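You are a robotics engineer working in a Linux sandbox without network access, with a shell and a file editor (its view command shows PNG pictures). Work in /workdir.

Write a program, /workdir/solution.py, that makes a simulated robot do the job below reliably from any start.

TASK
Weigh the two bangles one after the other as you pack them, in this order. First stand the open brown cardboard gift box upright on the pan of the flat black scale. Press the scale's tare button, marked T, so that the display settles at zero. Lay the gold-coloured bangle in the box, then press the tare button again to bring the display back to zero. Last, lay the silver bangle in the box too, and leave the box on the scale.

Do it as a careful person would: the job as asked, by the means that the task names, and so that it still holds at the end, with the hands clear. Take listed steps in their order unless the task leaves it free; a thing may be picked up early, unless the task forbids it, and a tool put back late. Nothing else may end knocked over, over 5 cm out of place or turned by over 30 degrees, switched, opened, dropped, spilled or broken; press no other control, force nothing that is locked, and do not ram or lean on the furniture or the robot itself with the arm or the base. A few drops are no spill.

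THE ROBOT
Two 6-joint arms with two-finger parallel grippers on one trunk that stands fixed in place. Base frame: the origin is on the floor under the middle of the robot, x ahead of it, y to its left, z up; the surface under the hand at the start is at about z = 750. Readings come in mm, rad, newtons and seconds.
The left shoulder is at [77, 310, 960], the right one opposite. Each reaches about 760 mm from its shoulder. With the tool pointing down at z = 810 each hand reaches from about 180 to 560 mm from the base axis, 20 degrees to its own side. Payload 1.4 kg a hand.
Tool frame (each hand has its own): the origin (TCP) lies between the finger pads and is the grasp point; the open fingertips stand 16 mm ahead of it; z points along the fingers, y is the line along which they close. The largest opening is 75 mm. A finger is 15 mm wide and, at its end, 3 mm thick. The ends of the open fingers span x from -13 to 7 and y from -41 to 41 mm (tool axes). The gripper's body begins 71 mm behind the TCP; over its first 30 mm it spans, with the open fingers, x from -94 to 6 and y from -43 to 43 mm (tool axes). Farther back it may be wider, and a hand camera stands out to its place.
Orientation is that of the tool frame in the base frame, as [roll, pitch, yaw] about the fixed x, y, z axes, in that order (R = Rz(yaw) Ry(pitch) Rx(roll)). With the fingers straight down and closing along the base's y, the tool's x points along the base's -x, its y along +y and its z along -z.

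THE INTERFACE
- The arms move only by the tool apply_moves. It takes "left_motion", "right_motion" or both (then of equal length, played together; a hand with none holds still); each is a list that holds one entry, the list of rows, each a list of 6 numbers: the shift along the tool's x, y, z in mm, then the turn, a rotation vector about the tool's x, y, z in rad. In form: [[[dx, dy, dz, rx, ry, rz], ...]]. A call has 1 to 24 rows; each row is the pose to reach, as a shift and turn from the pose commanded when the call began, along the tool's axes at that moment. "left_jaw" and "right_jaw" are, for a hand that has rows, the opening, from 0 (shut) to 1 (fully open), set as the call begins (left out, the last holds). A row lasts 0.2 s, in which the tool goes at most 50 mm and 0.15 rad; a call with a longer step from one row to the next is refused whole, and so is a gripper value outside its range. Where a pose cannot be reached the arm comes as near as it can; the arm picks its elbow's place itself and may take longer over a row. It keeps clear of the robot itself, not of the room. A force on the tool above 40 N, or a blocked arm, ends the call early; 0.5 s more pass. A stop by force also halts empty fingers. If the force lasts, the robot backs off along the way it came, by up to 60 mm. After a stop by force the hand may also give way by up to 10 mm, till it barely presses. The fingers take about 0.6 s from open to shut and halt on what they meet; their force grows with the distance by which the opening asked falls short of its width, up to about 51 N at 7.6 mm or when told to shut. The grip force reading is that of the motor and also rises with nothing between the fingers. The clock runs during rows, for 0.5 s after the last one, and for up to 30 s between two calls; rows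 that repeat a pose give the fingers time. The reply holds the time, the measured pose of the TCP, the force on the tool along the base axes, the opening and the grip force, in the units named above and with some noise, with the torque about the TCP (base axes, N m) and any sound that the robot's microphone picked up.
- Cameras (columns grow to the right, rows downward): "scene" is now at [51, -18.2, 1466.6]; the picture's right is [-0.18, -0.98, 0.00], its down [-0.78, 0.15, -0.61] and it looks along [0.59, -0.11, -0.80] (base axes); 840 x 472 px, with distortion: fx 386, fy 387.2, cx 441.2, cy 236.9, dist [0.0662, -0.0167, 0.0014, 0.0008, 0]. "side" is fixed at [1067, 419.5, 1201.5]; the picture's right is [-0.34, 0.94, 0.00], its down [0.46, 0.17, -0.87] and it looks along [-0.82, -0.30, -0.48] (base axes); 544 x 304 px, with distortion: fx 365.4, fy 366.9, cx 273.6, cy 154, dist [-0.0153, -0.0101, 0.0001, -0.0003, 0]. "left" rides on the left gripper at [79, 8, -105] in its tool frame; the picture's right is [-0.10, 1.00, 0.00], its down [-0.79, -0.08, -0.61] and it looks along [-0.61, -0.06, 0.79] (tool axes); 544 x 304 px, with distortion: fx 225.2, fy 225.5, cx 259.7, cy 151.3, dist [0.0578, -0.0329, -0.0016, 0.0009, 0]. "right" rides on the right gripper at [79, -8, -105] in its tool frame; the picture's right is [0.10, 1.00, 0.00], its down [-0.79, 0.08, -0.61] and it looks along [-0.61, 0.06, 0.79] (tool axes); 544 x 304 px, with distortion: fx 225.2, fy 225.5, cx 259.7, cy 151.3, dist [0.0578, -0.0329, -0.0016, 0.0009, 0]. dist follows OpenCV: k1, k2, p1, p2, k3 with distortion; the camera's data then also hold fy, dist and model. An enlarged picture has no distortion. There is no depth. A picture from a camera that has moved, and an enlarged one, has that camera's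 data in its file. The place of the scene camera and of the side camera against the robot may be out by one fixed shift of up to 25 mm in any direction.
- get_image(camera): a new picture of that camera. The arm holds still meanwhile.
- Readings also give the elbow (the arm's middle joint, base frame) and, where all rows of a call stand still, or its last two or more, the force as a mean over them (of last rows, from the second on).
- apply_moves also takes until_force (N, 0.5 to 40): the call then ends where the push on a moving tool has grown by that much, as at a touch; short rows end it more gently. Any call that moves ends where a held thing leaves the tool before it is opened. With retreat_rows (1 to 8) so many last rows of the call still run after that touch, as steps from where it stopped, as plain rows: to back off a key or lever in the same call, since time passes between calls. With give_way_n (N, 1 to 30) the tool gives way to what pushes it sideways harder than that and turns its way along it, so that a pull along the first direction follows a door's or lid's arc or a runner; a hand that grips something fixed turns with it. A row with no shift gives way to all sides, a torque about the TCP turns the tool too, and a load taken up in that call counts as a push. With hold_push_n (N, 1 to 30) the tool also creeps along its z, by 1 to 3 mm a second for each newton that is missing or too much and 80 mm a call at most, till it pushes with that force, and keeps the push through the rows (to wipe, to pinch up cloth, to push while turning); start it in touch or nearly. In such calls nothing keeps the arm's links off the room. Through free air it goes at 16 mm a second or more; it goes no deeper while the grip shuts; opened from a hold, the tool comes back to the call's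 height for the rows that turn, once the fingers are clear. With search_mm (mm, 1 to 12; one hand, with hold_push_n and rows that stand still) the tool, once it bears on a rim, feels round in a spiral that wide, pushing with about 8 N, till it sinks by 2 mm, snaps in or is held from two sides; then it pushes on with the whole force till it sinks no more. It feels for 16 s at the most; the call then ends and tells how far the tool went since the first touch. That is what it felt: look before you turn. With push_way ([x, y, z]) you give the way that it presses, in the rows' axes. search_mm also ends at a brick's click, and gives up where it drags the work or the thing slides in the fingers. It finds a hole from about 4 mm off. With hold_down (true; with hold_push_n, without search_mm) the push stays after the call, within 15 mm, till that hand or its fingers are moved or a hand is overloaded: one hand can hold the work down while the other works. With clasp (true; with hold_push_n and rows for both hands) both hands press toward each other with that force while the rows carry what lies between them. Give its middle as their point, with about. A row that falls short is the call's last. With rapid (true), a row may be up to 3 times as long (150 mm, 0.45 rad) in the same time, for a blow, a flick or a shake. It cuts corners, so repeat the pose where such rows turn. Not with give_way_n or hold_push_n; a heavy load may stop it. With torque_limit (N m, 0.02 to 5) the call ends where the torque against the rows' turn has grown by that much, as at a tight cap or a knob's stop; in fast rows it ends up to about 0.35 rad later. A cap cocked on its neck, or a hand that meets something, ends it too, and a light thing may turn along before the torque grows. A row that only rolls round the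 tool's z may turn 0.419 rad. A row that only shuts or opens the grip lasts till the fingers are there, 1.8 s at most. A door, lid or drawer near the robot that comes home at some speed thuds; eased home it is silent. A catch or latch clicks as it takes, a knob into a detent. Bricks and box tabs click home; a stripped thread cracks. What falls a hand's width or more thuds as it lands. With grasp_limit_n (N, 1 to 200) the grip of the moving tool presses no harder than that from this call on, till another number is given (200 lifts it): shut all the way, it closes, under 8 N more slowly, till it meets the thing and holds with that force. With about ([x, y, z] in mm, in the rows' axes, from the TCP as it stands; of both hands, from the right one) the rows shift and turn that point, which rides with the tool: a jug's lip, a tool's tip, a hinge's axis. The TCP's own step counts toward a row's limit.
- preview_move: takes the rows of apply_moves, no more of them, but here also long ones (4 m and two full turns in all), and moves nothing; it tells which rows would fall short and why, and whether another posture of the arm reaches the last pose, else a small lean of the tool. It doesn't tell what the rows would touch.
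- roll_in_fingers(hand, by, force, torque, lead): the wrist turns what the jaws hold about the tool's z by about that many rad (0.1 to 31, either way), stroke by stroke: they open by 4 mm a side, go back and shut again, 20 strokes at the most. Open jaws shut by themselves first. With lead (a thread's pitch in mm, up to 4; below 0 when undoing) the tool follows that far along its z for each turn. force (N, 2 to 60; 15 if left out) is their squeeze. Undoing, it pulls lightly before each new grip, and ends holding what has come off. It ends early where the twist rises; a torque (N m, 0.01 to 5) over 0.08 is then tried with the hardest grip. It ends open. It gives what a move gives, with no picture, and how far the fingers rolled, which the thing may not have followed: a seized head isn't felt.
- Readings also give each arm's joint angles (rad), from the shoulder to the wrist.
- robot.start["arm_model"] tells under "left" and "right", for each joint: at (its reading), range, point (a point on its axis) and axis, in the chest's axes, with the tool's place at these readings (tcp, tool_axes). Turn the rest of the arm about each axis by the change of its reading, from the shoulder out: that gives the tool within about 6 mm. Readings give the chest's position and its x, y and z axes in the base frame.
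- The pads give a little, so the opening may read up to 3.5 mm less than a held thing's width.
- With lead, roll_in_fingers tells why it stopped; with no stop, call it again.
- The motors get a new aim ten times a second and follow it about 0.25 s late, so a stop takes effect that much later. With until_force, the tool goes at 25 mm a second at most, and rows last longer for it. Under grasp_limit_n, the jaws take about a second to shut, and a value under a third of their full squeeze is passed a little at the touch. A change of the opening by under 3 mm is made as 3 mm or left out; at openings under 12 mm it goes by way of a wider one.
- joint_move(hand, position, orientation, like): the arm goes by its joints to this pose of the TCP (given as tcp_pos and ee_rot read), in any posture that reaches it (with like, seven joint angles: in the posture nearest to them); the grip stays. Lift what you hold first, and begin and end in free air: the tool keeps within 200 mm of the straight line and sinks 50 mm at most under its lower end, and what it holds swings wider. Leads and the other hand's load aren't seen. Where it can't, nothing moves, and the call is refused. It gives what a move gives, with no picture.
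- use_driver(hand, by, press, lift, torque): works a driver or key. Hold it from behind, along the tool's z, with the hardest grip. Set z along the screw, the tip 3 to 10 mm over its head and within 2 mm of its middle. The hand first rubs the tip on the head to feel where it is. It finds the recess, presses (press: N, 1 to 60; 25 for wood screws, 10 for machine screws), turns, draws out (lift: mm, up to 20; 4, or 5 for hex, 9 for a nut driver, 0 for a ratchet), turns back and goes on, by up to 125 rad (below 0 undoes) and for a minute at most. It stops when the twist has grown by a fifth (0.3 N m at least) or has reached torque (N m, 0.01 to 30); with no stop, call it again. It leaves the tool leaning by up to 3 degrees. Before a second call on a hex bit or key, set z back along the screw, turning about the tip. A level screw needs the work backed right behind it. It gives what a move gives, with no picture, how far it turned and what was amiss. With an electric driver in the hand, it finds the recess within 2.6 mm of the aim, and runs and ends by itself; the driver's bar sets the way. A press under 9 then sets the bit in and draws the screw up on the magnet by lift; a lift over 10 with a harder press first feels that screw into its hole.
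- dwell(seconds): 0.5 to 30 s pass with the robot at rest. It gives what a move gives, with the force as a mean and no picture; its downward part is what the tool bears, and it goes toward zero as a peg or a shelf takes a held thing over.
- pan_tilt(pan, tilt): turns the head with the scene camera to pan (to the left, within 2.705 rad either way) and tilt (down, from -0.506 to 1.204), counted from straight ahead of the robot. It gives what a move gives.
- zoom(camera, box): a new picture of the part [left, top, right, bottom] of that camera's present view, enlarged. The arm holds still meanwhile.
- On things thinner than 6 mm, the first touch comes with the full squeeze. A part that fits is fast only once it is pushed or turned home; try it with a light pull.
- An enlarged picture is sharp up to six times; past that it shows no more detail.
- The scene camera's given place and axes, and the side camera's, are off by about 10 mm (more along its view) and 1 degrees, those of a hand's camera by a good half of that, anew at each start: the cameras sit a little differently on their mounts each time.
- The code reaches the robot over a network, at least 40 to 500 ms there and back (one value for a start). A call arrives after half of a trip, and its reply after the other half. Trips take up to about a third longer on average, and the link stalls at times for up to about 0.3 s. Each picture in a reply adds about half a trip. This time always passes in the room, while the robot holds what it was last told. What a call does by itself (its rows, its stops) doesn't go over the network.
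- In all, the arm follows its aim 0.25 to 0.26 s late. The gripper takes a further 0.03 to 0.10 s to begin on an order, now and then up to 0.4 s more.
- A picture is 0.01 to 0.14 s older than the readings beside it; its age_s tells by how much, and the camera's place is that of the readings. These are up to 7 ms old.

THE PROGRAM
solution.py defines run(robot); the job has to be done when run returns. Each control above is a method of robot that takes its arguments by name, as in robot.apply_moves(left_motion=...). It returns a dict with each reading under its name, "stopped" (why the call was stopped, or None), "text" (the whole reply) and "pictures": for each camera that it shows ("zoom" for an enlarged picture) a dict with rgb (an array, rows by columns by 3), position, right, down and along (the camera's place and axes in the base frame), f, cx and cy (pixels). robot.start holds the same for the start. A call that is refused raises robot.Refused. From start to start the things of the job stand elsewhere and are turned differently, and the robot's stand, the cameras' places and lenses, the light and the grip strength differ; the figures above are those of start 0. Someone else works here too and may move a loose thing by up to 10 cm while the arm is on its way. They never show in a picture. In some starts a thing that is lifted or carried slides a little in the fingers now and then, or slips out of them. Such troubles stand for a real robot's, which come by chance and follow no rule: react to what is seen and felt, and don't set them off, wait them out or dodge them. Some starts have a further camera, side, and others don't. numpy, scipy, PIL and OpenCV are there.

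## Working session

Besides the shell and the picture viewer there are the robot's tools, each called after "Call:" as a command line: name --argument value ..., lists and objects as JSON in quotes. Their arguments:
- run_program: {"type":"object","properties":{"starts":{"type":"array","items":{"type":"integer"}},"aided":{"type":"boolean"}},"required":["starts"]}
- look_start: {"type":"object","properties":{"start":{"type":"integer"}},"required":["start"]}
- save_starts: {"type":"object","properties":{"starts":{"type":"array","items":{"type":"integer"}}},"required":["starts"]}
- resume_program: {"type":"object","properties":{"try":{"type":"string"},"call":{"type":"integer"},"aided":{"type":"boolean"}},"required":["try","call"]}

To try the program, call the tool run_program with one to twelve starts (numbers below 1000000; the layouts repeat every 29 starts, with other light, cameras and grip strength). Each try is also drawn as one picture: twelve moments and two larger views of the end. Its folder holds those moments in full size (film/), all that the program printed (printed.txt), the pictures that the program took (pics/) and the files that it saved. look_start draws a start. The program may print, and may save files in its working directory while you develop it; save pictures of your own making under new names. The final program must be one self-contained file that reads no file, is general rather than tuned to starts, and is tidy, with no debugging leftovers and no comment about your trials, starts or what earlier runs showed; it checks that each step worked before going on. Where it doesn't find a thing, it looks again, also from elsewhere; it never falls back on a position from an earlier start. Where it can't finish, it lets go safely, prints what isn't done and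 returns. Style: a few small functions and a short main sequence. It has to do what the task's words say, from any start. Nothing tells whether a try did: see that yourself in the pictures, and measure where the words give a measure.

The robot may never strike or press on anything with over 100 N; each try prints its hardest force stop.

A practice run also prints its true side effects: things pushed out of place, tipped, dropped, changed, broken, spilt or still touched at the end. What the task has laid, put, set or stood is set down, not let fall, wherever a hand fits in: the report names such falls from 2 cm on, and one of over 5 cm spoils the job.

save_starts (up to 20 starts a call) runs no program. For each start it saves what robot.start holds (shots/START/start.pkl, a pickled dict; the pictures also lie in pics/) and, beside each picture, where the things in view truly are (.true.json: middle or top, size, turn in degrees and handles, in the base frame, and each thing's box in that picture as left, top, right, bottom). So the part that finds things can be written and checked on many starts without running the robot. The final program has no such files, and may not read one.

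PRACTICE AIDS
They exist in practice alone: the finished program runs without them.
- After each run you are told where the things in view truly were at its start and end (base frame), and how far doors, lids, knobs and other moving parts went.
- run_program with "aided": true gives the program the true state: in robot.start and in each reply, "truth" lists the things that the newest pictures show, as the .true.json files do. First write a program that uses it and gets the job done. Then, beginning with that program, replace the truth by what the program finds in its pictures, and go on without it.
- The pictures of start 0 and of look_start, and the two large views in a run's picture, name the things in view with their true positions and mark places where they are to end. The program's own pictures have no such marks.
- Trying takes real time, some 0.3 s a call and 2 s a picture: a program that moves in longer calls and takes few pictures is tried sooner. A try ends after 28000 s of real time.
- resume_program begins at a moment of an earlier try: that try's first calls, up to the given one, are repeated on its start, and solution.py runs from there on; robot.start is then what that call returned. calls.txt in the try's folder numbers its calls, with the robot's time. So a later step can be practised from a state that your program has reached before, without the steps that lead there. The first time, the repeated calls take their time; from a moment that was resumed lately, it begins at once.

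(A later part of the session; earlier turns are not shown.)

View /workdir/v/s.png

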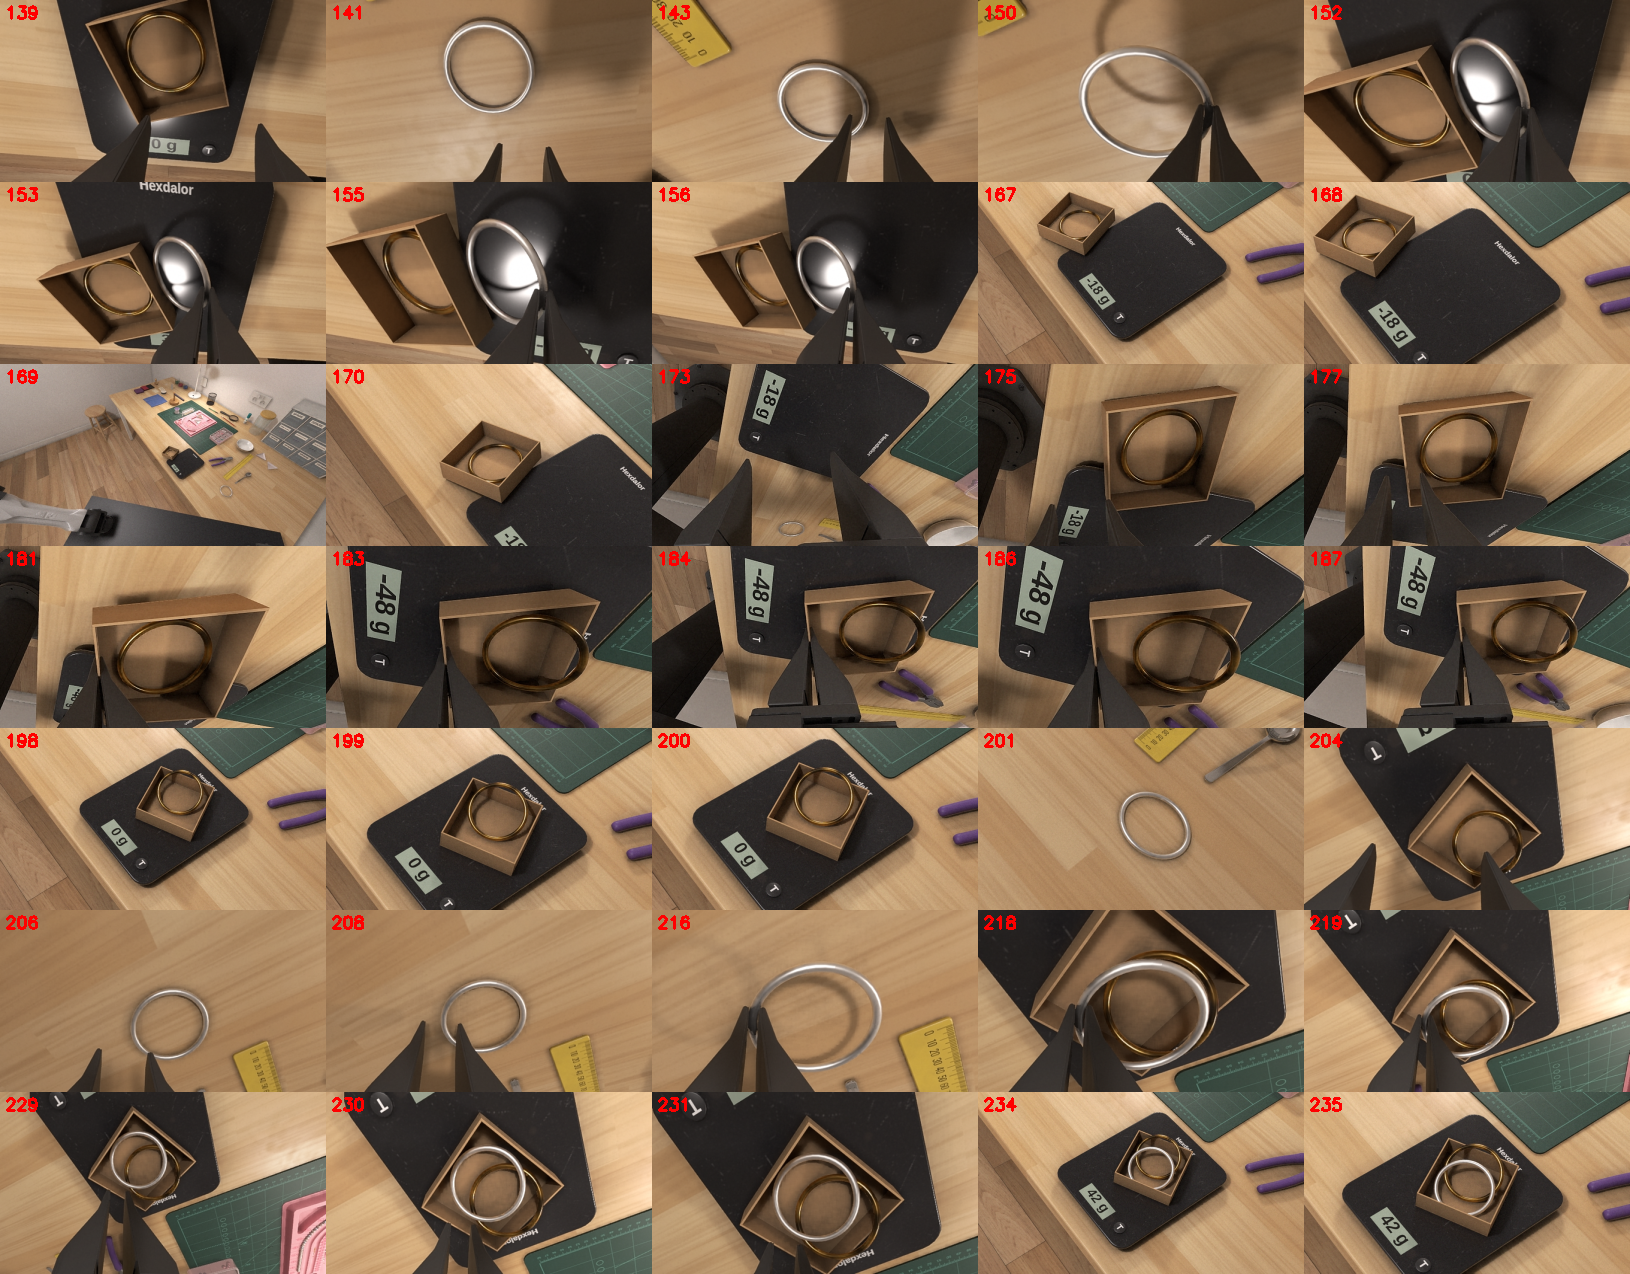

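```bash
cd /workdir && wc -l src/*.py && cat src/50_job.py
```

```text
   87 src/10_geom.py
  298 src/20_vision.py
  302 src/30_arm.py
  120 src/40_plan.py
  284 src/50_job.py
 1091 total
# ---------------------------------------------------------------- handling

HOVER = 80.0


def look(hand, kind, expected):
    """Finds a thing with the hand's camera, drawing back for a wider view if need be."""
    for radius in (50, 110, 110):
        pose = hand.see(kind, expected, radius)
        if pose is not None:
            return pose
        hand.go(backed(hand.pose, 40))
    raise Trouble(f"the {hand.side} hand can't see the {kind.name}")


def line_up(hand, kind, place, aims, clearance, opening):
    """Follows a thing by the hand's camera till the hand is `clearance` short of the best of its aims."""
    distance = HOVER
    hand.travel(backed(choose(hand, aims(place)).tool, distance), opening=opening)
    for turn in range(9):
        before, near = hand.pose, distance == clearance
        place = look(hand, kind, place)
        aim = choose(hand, aims(place), firmness=turn)
        off = apart(backed(aim.tool, distance), hand.pose)
        if near and off < 4 + turn:
            return aim
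        if near and apart(before, hand.pose) > 20:
            clearance = min(clearance + 15, HOVER)
        elif near and off > 30:
            hand.go(backed(hand.pose, HOVER - clearance))
        distance = HOVER if off > 30 and turn < 4 else clearance
        hand.follow(hand.route(backed(aim.tool, distance)), stride=20)
    raise Trouble(f"the {hand.side} hand can't line up with the {kind.name}")


def straddle(hand, kind, place, picks):
    """Brings the open fingers round a thing's wall."""
    aim = line_up(hand, kind, place, picks, 35 if kind is BOX else 20, PINCH_OPENING)
    if kind is BOX:
        hand.go(aim.tool, stride=8)
    else:
        hand.touch_down(aim.tool)
    if apart(hand.pose, aim.tool) > 14:
        hand.release(PINCH_OPENING)
        raise Trouble(f"the fingers don't get down to the {kind.name}")


def grasp_seen(hand, kind, grasp):
    """The tool's pose in the frame of the thing that it holds, which may have slid or swung in the fingers."""
    expected = hand.pose @ grasp.inverse()
    view = hand.view(disc(expected(kind.level * Z), kind.size + 15))
    slack = [15 if kind is BOX else 2] * 3 + [0.2] * 3
    swings = [0 * Z] + [way * 0.2 * axis for axis in hand.pose.R.T[:2] for way in (1, -1)]
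    fit = max((refine(view, kind, expected.turned(rot(swing), hand.pose.p), slack=slack, pivot=grasp(TIP))
               for swing in swings), key=merit)
    if merit(fit) > (0.45 if kind is BOX else 0.6) and np.linalg.norm(fit.pose(grasp(TIP)) - hand.pose(TIP)) < 20:
        return fit.pose.inverse() @ hand.pose
    if kind is BOX or hand.opening < 2:
        raise Trouble(f"the {kind.name} isn't in the {hand.side} hand")
    return grasp


def underside(kind, thing):
    return thing(disc(0 * Z, 0.8 * kind.size))[:, 2].min()


def carry(hand, kind, grasp, goal):
    """Takes a held thing to the goal low over the table, at the goal's height for the last stretch."""
    route = hand.route(goal)
    things = [pose @ grasp.inverse() for pose in route]
    lowest = np.array([underside(kind, thing) for thing in things])
    left = np.array([np.linalg.norm(flat(thing.p - things[-1].p)) for thing in things])
    if left[0] > 20:
        wanted = np.interp(left, [120, max(left[0], 140)], [lowest[-1], lowest[0]])
        route = [pose.moved(up * Z) for pose, up in zip(route, wanted - lowest)]
        hand.rise(route[0].p[2])
    hand.follow(route, stride=20)


def put(hand, kind, grasp, base_kind, base, settings):
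    """Carries a held thing over the scale or the box, lines it up by sight, and lowers it till it rests."""
    held = grasp_seen(hand, kind, grasp)
    for turn in range(9):
        aim = choose(hand, settings(base, held if kind is BOX else grasp), firmness=max(0, turn - 1))
        lift = base.p[2] + base_kind.level + 13 - underside(kind, aim.tool @ held.inverse())
        hover = aim.tool.moved(lift * Z + (kind is not BOX) * flat(base.p - aim.thing.p))
        if turn and apart(hover.moved((hand.pose.p[2] - hover.p[2]) * Z), hand.pose) < 3 + turn / 2:
            if hand.touch_down(aim.tool) < 14:
                return base
            hand.rise(hover.p[2])
        carry(hand, kind, held, hover)
        held = grasp_seen(hand, kind, held)
        seen = hand.see(base_kind, base, hidden=held_solids(kind, hand.pose @ held.inverse()))
        if seen is None and base_kind is BOX:
            raise Trouble("the box is no longer seen where it was")
        base = seen or base
    raise Trouble(f"the {kind.name} can't be set down")


def put_back(hand, kind, grasp, origin):
    """Sets whatever is still in the fingers down where it was taken from."""
    for _ in range(3):
        with suppress(Trouble, hand.robot.Refused):
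            if hand.opening > 0.2:
                carry(hand, kind, grasp, origin.moved(max(hand.pose.p[2] - origin.p[2], 15) * Z))
                hand.touch_down(origin)
            return


def leave_box(hand, box, rest):
    """Checks that the box stayed as the fingers drew back from `rest`; if it is wedged on them, sets it down again."""
    for lift in (8, 12):
        along = box.moved(hand.pose.p - rest.p)
        view = hand.view(disc(along.p + BOX.level * Z, BOX.size + 15))
        stayed = merit(find(view, BOX, box, 15))
        if stayed > 0.75 or merit(find(view, BOX, along, 15)) < max(stayed, 0.55):
            break
        hand.touch_down(rest)
        hand.grip(0, rows=6)
        hand.rise(hand.pose.p[2] + lift)
        rest = hand.pose
        hand.release(PACKING_OPENING)


def transfer(hands, kind, place, picks, base_kind, base, settings):
    """Moves a thing onto the scale or into the box. The silver bangle is let go with the fingertips just above
    the gold one, so that they don't spread between that and the box's wall."""
    hand, hold = plan_transfer(hands, kind, lambda hold: picks(place, hold), lambda grasp: settings(base, grasp))
    grasp = pinch(kind, hold)
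    hand.misses.append(hold)
    hand.travel(backed(choose(hand, settings(base, grasp)).tool, HOVER), opening=FULL_OPENING)
    hand.calibrate()
    base, lean = hand.see(base_kind, base) or base, hand.lean
    straddle(hand, kind, place, lambda place: picks(place, hold))
    origin, hand.lean = Pose(hand.read.p, lean @ hand.read.R), lean
    try:
        hand.grip(0, rows=6, grasp_limit_n=20)
        hand.rise(origin.p[2] + 28)
        base = put(hand, kind, grasp, base_kind, base, settings)
        if kind is SILVER:
            hand.rise(hand.pose.p[2] + 2 * RING_TUBE + 1)
    except (Trouble, hand.robot.Refused):
        put_back(hand, kind, grasp, origin)
        raise
    finally:
        rest = hand.pose
        hand.release(PINCH_OPENING if kind is BOX else PACKING_OPENING)
    if kind is not BOX:
        leave_box(hand, base, rest)
    hand.misses.pop()
    return hand, base


def off_pan(box, scale):
    return np.linalg.norm(flat(box.p - scale(PAN)))


def press_tare(hand, scale):
    """Presses the button, unless the box has been moved. Returns whether it clicked, and whether zero was seen."""
    _, tool, scale = line_up(hand, SCALE, scale, presses, 20, 0)
    box = find(hand.view(disc(scale(PAN), BOX.size + 100)), BOX, upright(scale(PAN) - SCALE_HEIGHT / 2 * Z), 100)
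    if believable(box) and off_pan(box.pose, scale) > 30:
        raise Trouble("the box has been moved")
    hand.touch_down(tool, push=28)
    clicked = hand.clicked
    hand.rise(tool.p[2] + 50)
    hand.robot.dwell(seconds=1.5)
    return clicked, shows_zero(hand.view(disc(scale(DISPLAY), 45)), hand.see(SCALE, scale) or scale)


def lies_in(eye, kind, box):
    """Whether the head or a hand sees a bangle inside the box, clear of its rim; gold is faint on cardboard."""
    fit = find(eye.view(disc(box.p, 85)), kind, upright(box(BOX_WALL * Z)), 20)
    inside = box.inverse() @ fit.pose
    return merit(fit) > 0.42 and np.abs(inside.p[:2]).max() < 18 and inside.tilt() < 0.35


# ---------------------------------------------------------------- the job

class Job:
    """The steps of the job. Each looks afresh with the arms parked, and raises Trouble unless it is seen to be done."""

    def __init__(self, robot):
        self.robot, self.head = robot, Head(robot)
        self.hands, self.places = [Hand(robot, "left"), Hand(robot, "right")], {}

    def find(self, kind):
        """Looks for a thing where it was last seen, then where a bangle may have fallen, then all over the table."""
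        last = self.places.get(kind.name)
        place = last and (self.head.see(kind, last, 30) or self.fallen(kind, last))
        if place is None:
            heights = SCALE_HEIGHT + np.array([0, -20, 20]) if kind is SCALE else np.array([0, SCALE_HEIGHT])
            place = self.head.search(kind, TABLE_Z + heights)
        self.places[kind.name] = place
        return place

    def fallen(self, kind, last):
        """The pose of a bangle that slipped on its way from `last` and leans on the scale or the box, or None."""
        if not kind.tube:
            return None
        scale = self.places[SCALE.name]
        out = unit(flat(last.p - scale(PAN)))
        ring = self.head.see(kind, Pose(scale(PAN) + 50 * out + 5 * Z, rot(0.55 * np.cross(Z, out))), 110)
        return ring if ring and gap([flat(ring.p)], SCALE, scale) < RING_RADIUS else None

    def park(self):
        for hand in self.hands:
            hand.park()

    def survey(self):
        for hand in self.hands:
            hand.calibrate()
        for kind in (SCALE, BOX, GOLD, SILVER):
            self.find(kind)

    def stand_box(self):
        """Stands the box on the pan unless it is there already, and returns its pose."""
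        for _ in range(3):
            scale, box = self.find(SCALE), self.find(BOX)
            if off_pan(box, scale) < 20 and box.tilt() < 0.15:
                return box
            reached = [scale(PAN), self.places[GOLD.name].p, self.places[SILVER.name].p]
            packer = min(self.hands, key=lambda hand: np.linalg.norm(flat(reached - hand.base), axis=1).max())
            transfer(self.hands, BOX, box, box_picks,
                     SCALE, scale, lambda scale, grasp: box_settings(scale, grasp, packer))
            self.places[BOX.name] = upright(scale(PAN))
            self.park()
        raise Trouble("the box doesn't stay on the pan")

    def pack(self, kind):
        box = self.stand_box()
        if lies_in(self.head, kind, box):
            return
        others = [(other, self.places[other.name]) for other in (SCALE, BOX, GOLD, SILVER) if other is not kind]
        hand, near_box = transfer(self.hands, kind, self.find(kind), lambda ring, hold: ring_picks(ring, hold, others),
                                  BOX, box, ring_settings)
        self.places[kind.name] = box.moved(BOX_WALL * Z)
        if not lies_in(hand, kind, hand.see(BOX, near_box, 30) or near_box):
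            raise Trouble(f"the {kind.name} isn't seen to lie in the box")

    def tare(self):
        self.stand_box()
        scale = self.places[SCALE.name]
        hand = min(self.hands, key=lambda hand: cheapest(hand, presses(scale)).cost
                   + np.linalg.norm(scale(BUTTON) - hand.base) / 100 + 3 * len(hand.misses))
        hand.misses.append("press")
        clicked, close_by = press_tare(hand, scale)
        self.park()
        scale = self.find(SCALE)
        if off_pan(self.find(BOX), scale) > 30:
            raise Trouble("the box was moved during the tare")
        readings = [close_by, shows_zero(self.head.view(disc(scale(DISPLAY), 45)), scale)]
        if not (True in readings or (clicked and False not in readings)):
            raise Trouble("the display isn't at zero")

    def persist(self, step, tries=6):
        """Tries a step till it checks out."""
        for hand in self.hands:
            hand.misses.clear()
        for _ in range(tries):
            try:
                self.park()
                step()
                return True
            except (Trouble, self.robot.Refused) as trouble:
                print(f"Setback: {trouble}")
        return False


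def run(robot):
    job = Job(robot)
    steps = [("find the scale, the box and the bangles", job.survey),
             ("stand the box on the scale", job.stand_box),
             ("tare the box", job.tare),
             ("lay the gold bangle in the box", lambda: job.pack(GOLD)),
             ("tare the gold bangle", job.tare),
             ("lay the silver bangle in the box", lambda: job.pack(SILVER)),
             ("leave the box on the scale", job.stand_box)]
    for k, (_, step) in enumerate(steps):
        if not job.persist(step):
            job.persist(job.park, tries=2)
            print("Not done:", "; ".join(words for words, _ in steps[k:]))
            return
    print("Done: both bangles are weighed and lie in the box on the scale.")
```

```bash
cd /workdir && cat src/10_geom.py src/20_vision.py
```

```text
"""Weigh two bangles into a gift box on a kitchen scale, taring after the box and after the first bangle.

Things are found by fitting their outlines to pictures: roughly with the head camera, then closely
with the camera of the hand that works, relative to that hand's own fingertips.
"""
from collections import namedtuple
from contextlib import suppress

import cv2
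import numpy as np
from scipy.ndimage import gaussian_filter1d, maximum_filter
from scipy.spatial.transform import Rotation

X, Y, Z = np.eye(3)
DOWN = np.diag([-1.0, 1.0, -1.0])

# Sizes in mm. Each thing's own frame lies in the middle of its underside, the scale's on its top.
TABLE_Z, SCALE_HEIGHT = 750.0, 18.0
BOX_HALF, BOX_HEIGHT, BOX_WALL = 45.0, 28.0, 1.5
RING_RADIUS, RING_TUBE = 33.1, 2.5
PAN = np.array([0.0, 18.0, 0.0])
DISPLAY = np.array([0.0, -85.0, 0.2])
BUTTON = np.array([55.0, -85.0, 3.0])
TIP = np.array([1.0, 0.0, 16.0])
FULL_OPENING = 75.0


class Trouble(Exception):
    """A step of the job could not be done."""


def rot(vector):
    return cv2.Rodrigues(np.asarray(vector, float))[0]


def rotvec(matrix):
    return Rotation.from_matrix(matrix).as_rotvec()


def unit(v):
    return v / np.maximum(np.linalg.norm(v, axis=-1, keepdims=True), 1e-9)


def flat(v):
    return v * [1, 1, 0]


def heading(v):
    return np.arctan2(v[1], v[0])


def levelling(up):
    """The least turn that brings the direction `up` to the vertical."""
    return rot(unit(np.cross(up, Z)) * np.arccos(np.clip(up[2], -1, 1)))


class Pose(namedtuple("Pose", "p R")):
    """A place and an orientation. `a @ b` chains poses, `a(points)` maps points out of a's frame."""

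    def __call__(self, points):
        return np.asarray(points, float) @ self.R.T + self.p

    def __matmul__(self, other):
        return Pose(self(other.p), self.R @ other.R)

    def inverse(self):
        return Pose(-self.R.T @ self.p, self.R.T)

    def moved(self, shift):
        return Pose(self.p + shift, self.R)

    def turned(self, turn, about):
        return Pose(about + turn @ (self.p - about), turn @ self.R)

    def tilt(self):
        return np.arccos(np.clip(abs(self.R[2, 2]), 0, 1))


def upright(place, yaw=0.0):
    return Pose(np.asarray(place, float), rot(yaw * Z))


def disc(centre, radius):
    """Eight points on a level circle."""
    return np.array([centre + rot(k * np.pi / 4 * Z) @ X * radius for k in range(8)])


# ---------------------------------------------------------------- outlines of the things

def polyline(corners, spacing, weight=1.0, sense=1):
    """Rows (point, tangent, weight, sense) along an edge that is brighter on its right (1), left (-1) or either (0)."""
    corners, rows = np.asarray(corners, float), []
    for a, b in zip(corners, corners[1:]):
        n = max(1, int(np.linalg.norm(b - a) / spacing))
        rows += [np.r_[a + (b - a) * (k + 0.5) / n, unit(b - a), weight, sense] for k in range(n)]
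    return np.array(rows)


def rectangle(half_x, half_y):
    return np.array([[half_x, -half_y, 0], [half_x, half_y, 0], [-half_x, half_y, 0],
                     [-half_x, -half_y, 0], [half_x, -half_y, 0]])


def box_outline(eye):
    """Three edges of each wall: the top and the foot of the face that is seen from `eye`, and the rim's other edge."""
    inner, edges = BOX_HALF - BOX_WALL, [[], [], []]
    for out in (X, Y, -X, -Y):
        outside = eye @ out > BOX_HALF
        ends = np.outer([1, -1] if outside else [-1, 1], np.cross(Z, out) * (inner - 3))
        face, back = (BOX_HALF, inner) if outside else (inner, BOX_HALF)
        foot = polyline(ends + out * face, 5, 0.5, 0 if outside else -1)
        if not outside:
            foot[:, 2] = BOX_WALL
            through = foot[:, :3] + (eye - foot[:, :3]) * (BOX_HEIGHT - BOX_WALL) / (eye[2] - BOX_WALL)
            foot[:, 6] *= np.abs(through[:, :2]).max(axis=1) < inner - 2
        edges[0].append(polyline(ends + out * face + BOX_HEIGHT * Z, 5))
        edges[1].append(polyline(ends + out * back + BOX_HEIGHT * Z, 5, 0.5, -1))
        edges[2].append(foot)
    return np.vstack(sum(edges, []))


def scale_outline(eye):
    """The rounded plate, the display and the stem and bar of the T."""
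    arc = np.linspace(0, np.pi / 2, 4)
    corners = [np.array([sx * 66.5, 1.3 + sy * 91.7, 0]) + rot((a + k * np.pi / 2) * Z) @ X * 18.1
               for k, (sx, sy) in enumerate([(1, 1), (-1, 1), (-1, -1), (1, -1)]) for a in arc]
    plate = polyline(corners + corners[:1], 9)
    facing = np.sum(np.cross(plate[:, 3:6], Z) * (eye - plate[:, :3]), axis=1) > 0
    plate[:, 2] = np.where(facing, -4, -1.4)
    plate[facing, 6] = 0.2
    letter = [[[-1.2, -4, 0], [-1.2, 2, 0]], [[1.5, 2, 0], [1.5, -4, 0]], [[-3.5, 5, 0], [3.5, 5, 0]]]
    return np.vstack([plate, polyline(DISPLAY + rectangle(30.5, 12.5)[::-1], 4)]
                     + [polyline(BUTTON + stroke, 1.9, 2.0) for stroke in letter])


def ring_outline(eye):
    """The middle line of a bangle's tube."""
    a = np.linspace(0, 2 * np.pi, 61)
    return polyline(np.c_[RING_RADIUS * np.cos(a), RING_RADIUS * np.sin(a), np.full(61, RING_TUBE)], 10)


def finger_outline(eye):
    """The edges round the tips of the open fingers, in the tool's frame, as the hand's camera sees them."""
    edge = np.array([[-24, 0.5, -6], [-4.7, 0.3, 16], [7, 0.3, 16], [7, 2.9, 16], [7, 6.4, -4]])
    edge += Y * FULL_OPENING / 2
    return np.vstack([polyline(edge[::-1], 1.2), polyline(edge * [1, -1, 1], 1.2)])


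def finger_solids(opening):
    """Convex pieces that enclose the fingers and the gripper's body with a little to spare, in the tool's frame."""
    cuts = [[[x, y, z] for x in (back, 8) for y in (-1, thick)]
            for z, back, thick in ((17, -6, 4), (-18, -37, 11), (-70, -95, 31))]
    pieces = [np.array(a + b) + Y * opening / 2 for a, b in zip(cuts, cuts[1:])]
    body = np.array([[x, y, z] for x in (-95, 8) for y in (-45, 45) for z in (-68, -90)])
    return pieces + [piece * [1, -1, 1] for piece in pieces] + [body]


def held_solids(kind, pose):
    """Convex pieces that enclose the box or a bangle."""
    if kind is BOX:
        return [pose(np.vstack([rectangle(48, 48) + z * Z for z in (-2, BOX_HEIGHT + 2)]))]
    piece = np.array([[RING_RADIUS + x, y, z] for x in (-3.5, 3) for y in (-7, 7) for z in (0, 2 * RING_TUBE)])
    return [(pose @ upright(0 * Z, k * np.pi / 8))(piece) for k in range(16)]


# tint: weights of log red, green and blue in which the thing stands out; tube: half width of a ridge, 0 for edges;
# level: height of its main outline; half: half its length and width; size: a radius that holds it;
# turns: the rotation vectors at which it looks different; contrast: the least step in the tint that counts.
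Kind = namedtuple("Kind", "name outline tint tube level half size turns contrast")
GREY = (0.4, 0.4, 0.2)
BOX = Kind("box", box_outline, GREY, 0, BOX_HEIGHT, (45, 45), 70, np.outer(np.radians(range(0, 90, 6)), Z), 0.10)
SCALE = Kind("scale", scale_outline, GREY, 0, 0, (85, 110), 140, np.outer(np.radians(range(0, 360, 5)), Z), 0.15)
GOLD = Kind("gold bangle", ring_outline, (0.6, 0, -1.0), RING_TUBE, RING_TUBE, (36, 36), 45, [0 * Z], 0.12)
SILVER = Kind("silver bangle", ring_outline, (-0.8, 0, 1.0), RING_TUBE, RING_TUBE, (36, 36), 45, [0 * Z], 0.10)
FINGERS = Kind("fingers", finger_outline, GREY, 0, 0, (13, 41), 50, [0 * Z], 0.12)
LEANS = np.vstack([0 * Z, disc(0 * Z, 0.3), disc(0 * Z, 0.55) @ rot(np.pi / 8 * Z), disc(0 * Z, 0.75)])


# ---------------------------------------------------------------- pictures

def sample(image, at, outside=np.nan):
    at = at.astype(np.float32)
    return cv2.remap(image, at[..., 0], at[..., 1], cv2.INTER_LINEAR,
                     borderMode=cv2.BORDER_CONSTANT, borderValue=(outside,) * 3)


def camera_pose(picture):
    axes = np.c_[picture["right"], picture["down"], picture["along"]]
    return Pose(np.array(picture["position"], float), Rotation.from_matrix(axes).as_matrix())


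class View:
    """An undistorted picture with its camera. What the fingers hide is blanked to NaN."""

    def __init__(self, picture, camera=None):
        self.camera = camera or camera_pose(picture)
        self.f, self.centre = picture["f"], np.array([picture["cx"], picture["cy"]])
        self.logs = np.log(cv2.GaussianBlur(picture["rgb"].astype(np.float32), (0, 0), 0.6) + 8)

    def project(self, points):
        q = self.camera.inverse()(points)
        return self.f * q[..., :2] / np.maximum(q[..., 2:], 1) + self.centre

    def blank(self, solid):
        mask = np.zeros(self.logs.shape[:2], np.uint8)
        cv2.fillConvexPoly(mask, cv2.convexHull(self.project(solid).astype(np.int32)), 1)
        self.logs[mask > 0] = np.nan

    def channel(self, tint):
        return self.logs @ np.array(tint, np.float32)

    def plan(self, tint, frame, half_x, half_y, step):
        """The x-y plane of `frame` as seen square on, with x along the columns and y along the rows."""
        x, y = np.meshgrid(np.arange(-half_x, half_x + step / 2, step), np.arange(-half_y, half_y + step / 2, step))
        at = self.project(frame(np.dstack([x, y, 0 * x])))
        pixels = step * self.f / np.linalg.norm(frame.p - self.camera.p)
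        image = self.channel(tint)
        return sample(cv2.GaussianBlur(image, (0, 0), 0.35 * pixels) if pixels > 1.5 else image, at)


# ---------------------------------------------------------------- finding things

Fit = namedtuple("Fit", "pose match seen")


def edge_offsets(view, image, kind, pose, reach):
    """How far the picture's edges lie beside the outline at `pose`, looking `reach` mm to either side."""
    rows = kind.outline(pose.inverse()(view.camera.p))
    points, tangents = pose(rows[:, :3]), rows[:, 3:6] @ pose.R.T
    at = view.project(points)
    across = unit(view.project(points + 0.1 * tangents) - at)[:, ::-1] * [-1, 1]
    mm = view.camera.inverse()(points)[:, 2] / view.f
    step = 0.25
    offsets = np.arange(-reach - 6, reach + 6 + step / 2, step)
    lines = at[:, None] + across[:, None] * (offsets / mm[:, None])[..., None]
    beside = across[:, None, ::-1] * [1, -1] * (0.8 / mm)[:, None, None]
    profile = (sample(image, lines - beside) + sample(image, lines) + sample(image, lines + beside)) / 3
    blur = max(0.3, reach / 10, 0.5 * np.median(mm), 0.4 * kind.tube)
    gap = int(round(1.5 * (kind.tube or blur) / step))
    if kind.tube:
        ground = np.median(np.nan_to_num(profile, nan=np.nanmedian(image[::8, ::8])), axis=1, keepdims=True)
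        profile = 3 * kind.contrast * np.tanh(np.maximum(profile - ground, -kind.contrast) / (3 * kind.contrast))
    profile = gaussian_filter1d(profile, blur / step, axis=1, truncate=2)
    before, after = np.roll(profile, gap, axis=1), np.roll(profile, -gap, axis=1)
    response = profile - np.maximum(before, after) if kind.tube else after - before
    seen = np.isfinite(response[:, len(offsets) // 2])
    response = np.nan_to_num(np.where(rows[:, 7:], response * rows[:, 7:], np.abs(response)))
    peaks = (response >= np.roll(response, 1, axis=1)) & (response >= np.roll(response, -1, axis=1))
    votes = response
    if kind is BOX:
        shading = np.minimum(np.roll(response, 3 * gap, axis=1), np.roll(response, -3 * gap, axis=1))
        response = np.maximum(response - np.maximum(shading, 0), 0)
        votes = np.tanh(response / (2 * kind.contrast))
        together = maximum_filter(votes * (rows[:, 6:7] > 0), (1, 5)).reshape(3, -1, len(offsets)).mean(axis=0)
        votes = votes * np.tile(together, (3, 1)) ** 2
    best = np.argmax(peaks * (np.abs(offsets) <= reach) * votes * np.exp(-0.7 * (offsets / reach) ** 2), axis=1)
    strength = response[np.arange(len(best)), best] * (np.abs(offsets[best]) <= reach)
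    return points, across, mm, offsets[best], np.clip(strength / kind.contrast, 0, 1.5) * seen, rows[:, 6], seen


def refine(view, kind, start, reaches=(8, 8, 5, 5, 3, 3, 2, 1.5, 1.5),
           slack=(30, 30, 15, 0.08, 0.08, 0.3), pivot=0 * Z):
    """Fits the outline to the picture; `slack` is how far its `pivot` may well be shifted, and it turned about that."""
    image, pose = view.channel(kind.tint), start
    prior = np.diag(1 / np.array(slack, float))
    for reach in reaches:
        points, across, mm, offset, strength, weight, seen = edge_offsets(view, image, kind, pose, reach)
        rays = view.camera.inverse()(points)
        normal = np.c_[across, -np.sum(across * rays[:, :2], axis=1) / rays[:, 2]] @ view.camera.R.T
        slope = np.c_[normal, np.cross(points - pose(pivot), normal)]
        drift = np.r_[start(pivot) - pose(pivot), rotvec(start.R @ pose.R.T)]
        change = np.zeros(6)
        for scatter in (0.6 * reach, 0.35 * reach, 0.25 * reach, 0.2 * reach):
            w = np.sqrt(weight * strength) / (1 + ((offset - slope @ change) / scatter) ** 2) / (2 * scatter)
            change = np.linalg.lstsq(np.r_[slope * w[:, None], prior], np.r_[offset * w, prior @ drift], rcond=None)[0]
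        pose = pose.turned(rot(change[3:]), pose(pivot)).moved(change[:3])
    hit = np.minimum(strength, 1) * (np.abs(offset - slope @ change) < np.maximum(0.8, 0.7 * mm))
    weight = weight ** 2 if kind is BOX else weight
    return Fit(pose, (hit @ weight) / max(seen @ weight, 1e-6), (seen @ weight) / min(weight.sum(), 80))


def candidates(view, kind, around, radius, turns, count):
    """The likeliest poses within `radius` of a place, by sliding the outline over a plan at that height."""
    step = 2.0 if kind is not SCALE else 3.0
    margin, half = int(kind.size / step) + 1, int(radius / step)
    extent = (margin + half) * step
    plan = cv2.GaussianBlur(view.plan(kind.tint, upright(around + kind.level * Z), extent, extent, step), (5, 5), 0.7)
    maps = []
    for a in np.arange(16) * np.pi / 8:
        cells = np.round((2.6 if kind.tube else 1.3) * np.array([np.sin(a), np.cos(a)])).astype(int)
        ahead, behind = np.roll(plan, -cells, axis=(0, 1)), np.roll(plan, cells, axis=(0, 1))
        value = plan - np.maximum(ahead, behind) if kind.tube else ahead - behind
        value = np.abs(value) if kind is BOX else value
        maps.append(np.nan_to_num(np.tanh(value / (2.5 * kind.contrast)), nan=0.15))
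    rows = kind.outline(1e4 * Z)
    rows = rows[(np.abs(rows[:, 2] - kind.level) < 2) & (rows[:, 7] > 0)]
    sight = around + kind.level * Z - view.camera.p
    onto_plan = (np.eye(3) - np.outer(Z, sight / sight[2]))[:, :2]
    best, chosen = np.full((2 * half + 1,) * 2, -np.inf), np.zeros((2 * half + 1,) * 2, int)
    for n, turn in enumerate(turns):
        points, tangents = np.array([rows[:, :3] - kind.level * Z, rows[:, 3:6]]) @ rot(turn).T @ onto_plan
        cells = np.clip(np.round(points / step).astype(int), -margin, margin) + margin
        ways = np.round(np.arctan2(-tangents[:, 0], tangents[:, 1]) * 8 / np.pi).astype(int) % 16
        score = sum(maps[k][y:y + 2 * half + 1, x:x + 2 * half + 1] for (x, y), k in zip(cells, ways))
        chosen[score > best] = n
        best = np.maximum(best, score)
    peaks = sorted(np.argwhere(best == maximum_filter(best, 7)), key=lambda cell: -best[tuple(cell)])
    return [Pose(around + step * np.array([x - half, y - half, 0]), rot(turns[chosen[y, x]])) for y, x in peaks[:count]]


def merit(fit):
    return fit.match * min(1, 0.4 + fit.seen)


def believable(fit):
    return merit(fit) > 0.62 and fit.seen > 0.25


def looks_brown(view, box):
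    """Whether what shows through the box's opening has the colour of cardboard."""
    points = box(np.vstack([disc(BOX_HEIGHT * Z, radius) for radius in (12, 25, 36)]))
    logs = sample(view.logs, view.project(points)[None])[0]
    logs = logs[np.isfinite(logs[:, 0])]
    return len(logs) > 0 and np.median(-np.diff(logs), axis=0).min() > 0.09


def find_leaning(view, kind, expected, radius):
    """The best fit of a bangle at any slant; of two slants that look alike, the one nearer to that expected."""
    def fitted(start):
        fit = refine(view, kind, refine(view, kind, start).pose)
        edge_on = abs(fit.pose.R[:, 2] @ unit(fit.pose.p - view.camera.p)) < 0.4
        unlikely = edge_on or fit.pose.tilt() > 1 or abs(fit.pose.p[2] - expected.p[2]) > 35
        return fit._replace(match=0 if unlikely else fit.match + 0.1)

    starts = [expected] + [start for up in (-12, 0, 12)
                           for start in candidates(view, kind, expected.p + up * Z, radius, LEANS, 4)]
    starts += [start.turned(rot(np.pi * unit(start.p - view.camera.p)), start.p) for start in starts]
    return max(map(fitted, starts), key=lambda fit: merit(fit) - 0.2 * (expected.inverse() @ fit.pose).tilt())


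def find(view, kind, expected, radius, rise=11):
    """The best fit of a thing within `radius` of where it is expected, and about `rise` of that height.

    The expected pose is tried first, then the likeliest places round it, then shifts of the best fit so far.
    """
    def fitted(start):
        fit = refine(view, kind, start)
        doubt = max(0, abs(fit.pose.p[2] - expected.p[2]) - rise) / 40 + max(0, fit.pose.tilt() - 0.5)
        return fit._replace(match=fit.match - doubt - (kind is BOX and not looks_brown(view, fit.pose)))

    def rank(fit):
        return merit(fit) - (kind is SCALE) * 0.6 * fit.pose.tilt()

    if kind.tube and expected.tilt() > 0.2:
        return find_leaning(view, kind, expected, radius)
    best = fitted(expected)
    if merit(best) < 0.93:
        turns = np.outer(heading(expected.R[:, 0]) + np.radians([-8, -4, 0, 4, 8]), Z) if kind is SCALE else kind.turns
        best = max([best] + [fitted(start) for up in np.arange(1 - rise, rise, 10)
                             for start in candidates(view, kind, expected.p + up * Z, radius, turns, 4)], key=rank)
    for _ in range(2):
        if best.match < 0.93:
            start = upright(flat(best.pose.p) + expected.p[2] * Z, heading(best.pose.R[:, 0]))
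            nearby = [best.pose, start] + [start.moved(shift) for shift in disc(0 * Z, 11) @ start.R.T]
            best = max([best] + [fitted(start) for start in nearby], key=rank)
    return best


def shows_zero(view, scale):
    """Whether the display reads nought: True, False, or None if it can't be read."""
    plan = view.plan(GREY, scale @ upright(DISPLAY), 28, 11, 0.25)[::-1]
    if not np.isfinite(plan).all():
        return None
    ink = cv2.morphologyEx(plan, cv2.MORPH_BLACKHAT, np.ones((21, 21)))
    ink = ink / np.maximum(cv2.dilate(ink, np.ones((89, 41))), 0.3)
    outlines, links = cv2.findContours((ink > 0.5).astype(np.uint8), cv2.RETR_CCOMP, cv2.CHAIN_APPROX_SIMPLE)
    boxes = [cv2.boundingRect(outline) for outline in outlines]
    glyphs = sorted((box[0], k) for k, box in enumerate(boxes) if links[0, k, 3] < 0 and box[3] > 30)
    if len(glyphs) < 2:
        return None
    first = glyphs[0][1]
    holes = [box[3] for k, box in enumerate(boxes) if links[0, k, 3] == first]
    return len(glyphs) == 2 and max(holes, default=0) > 0.55 * boxes[first][3]
```

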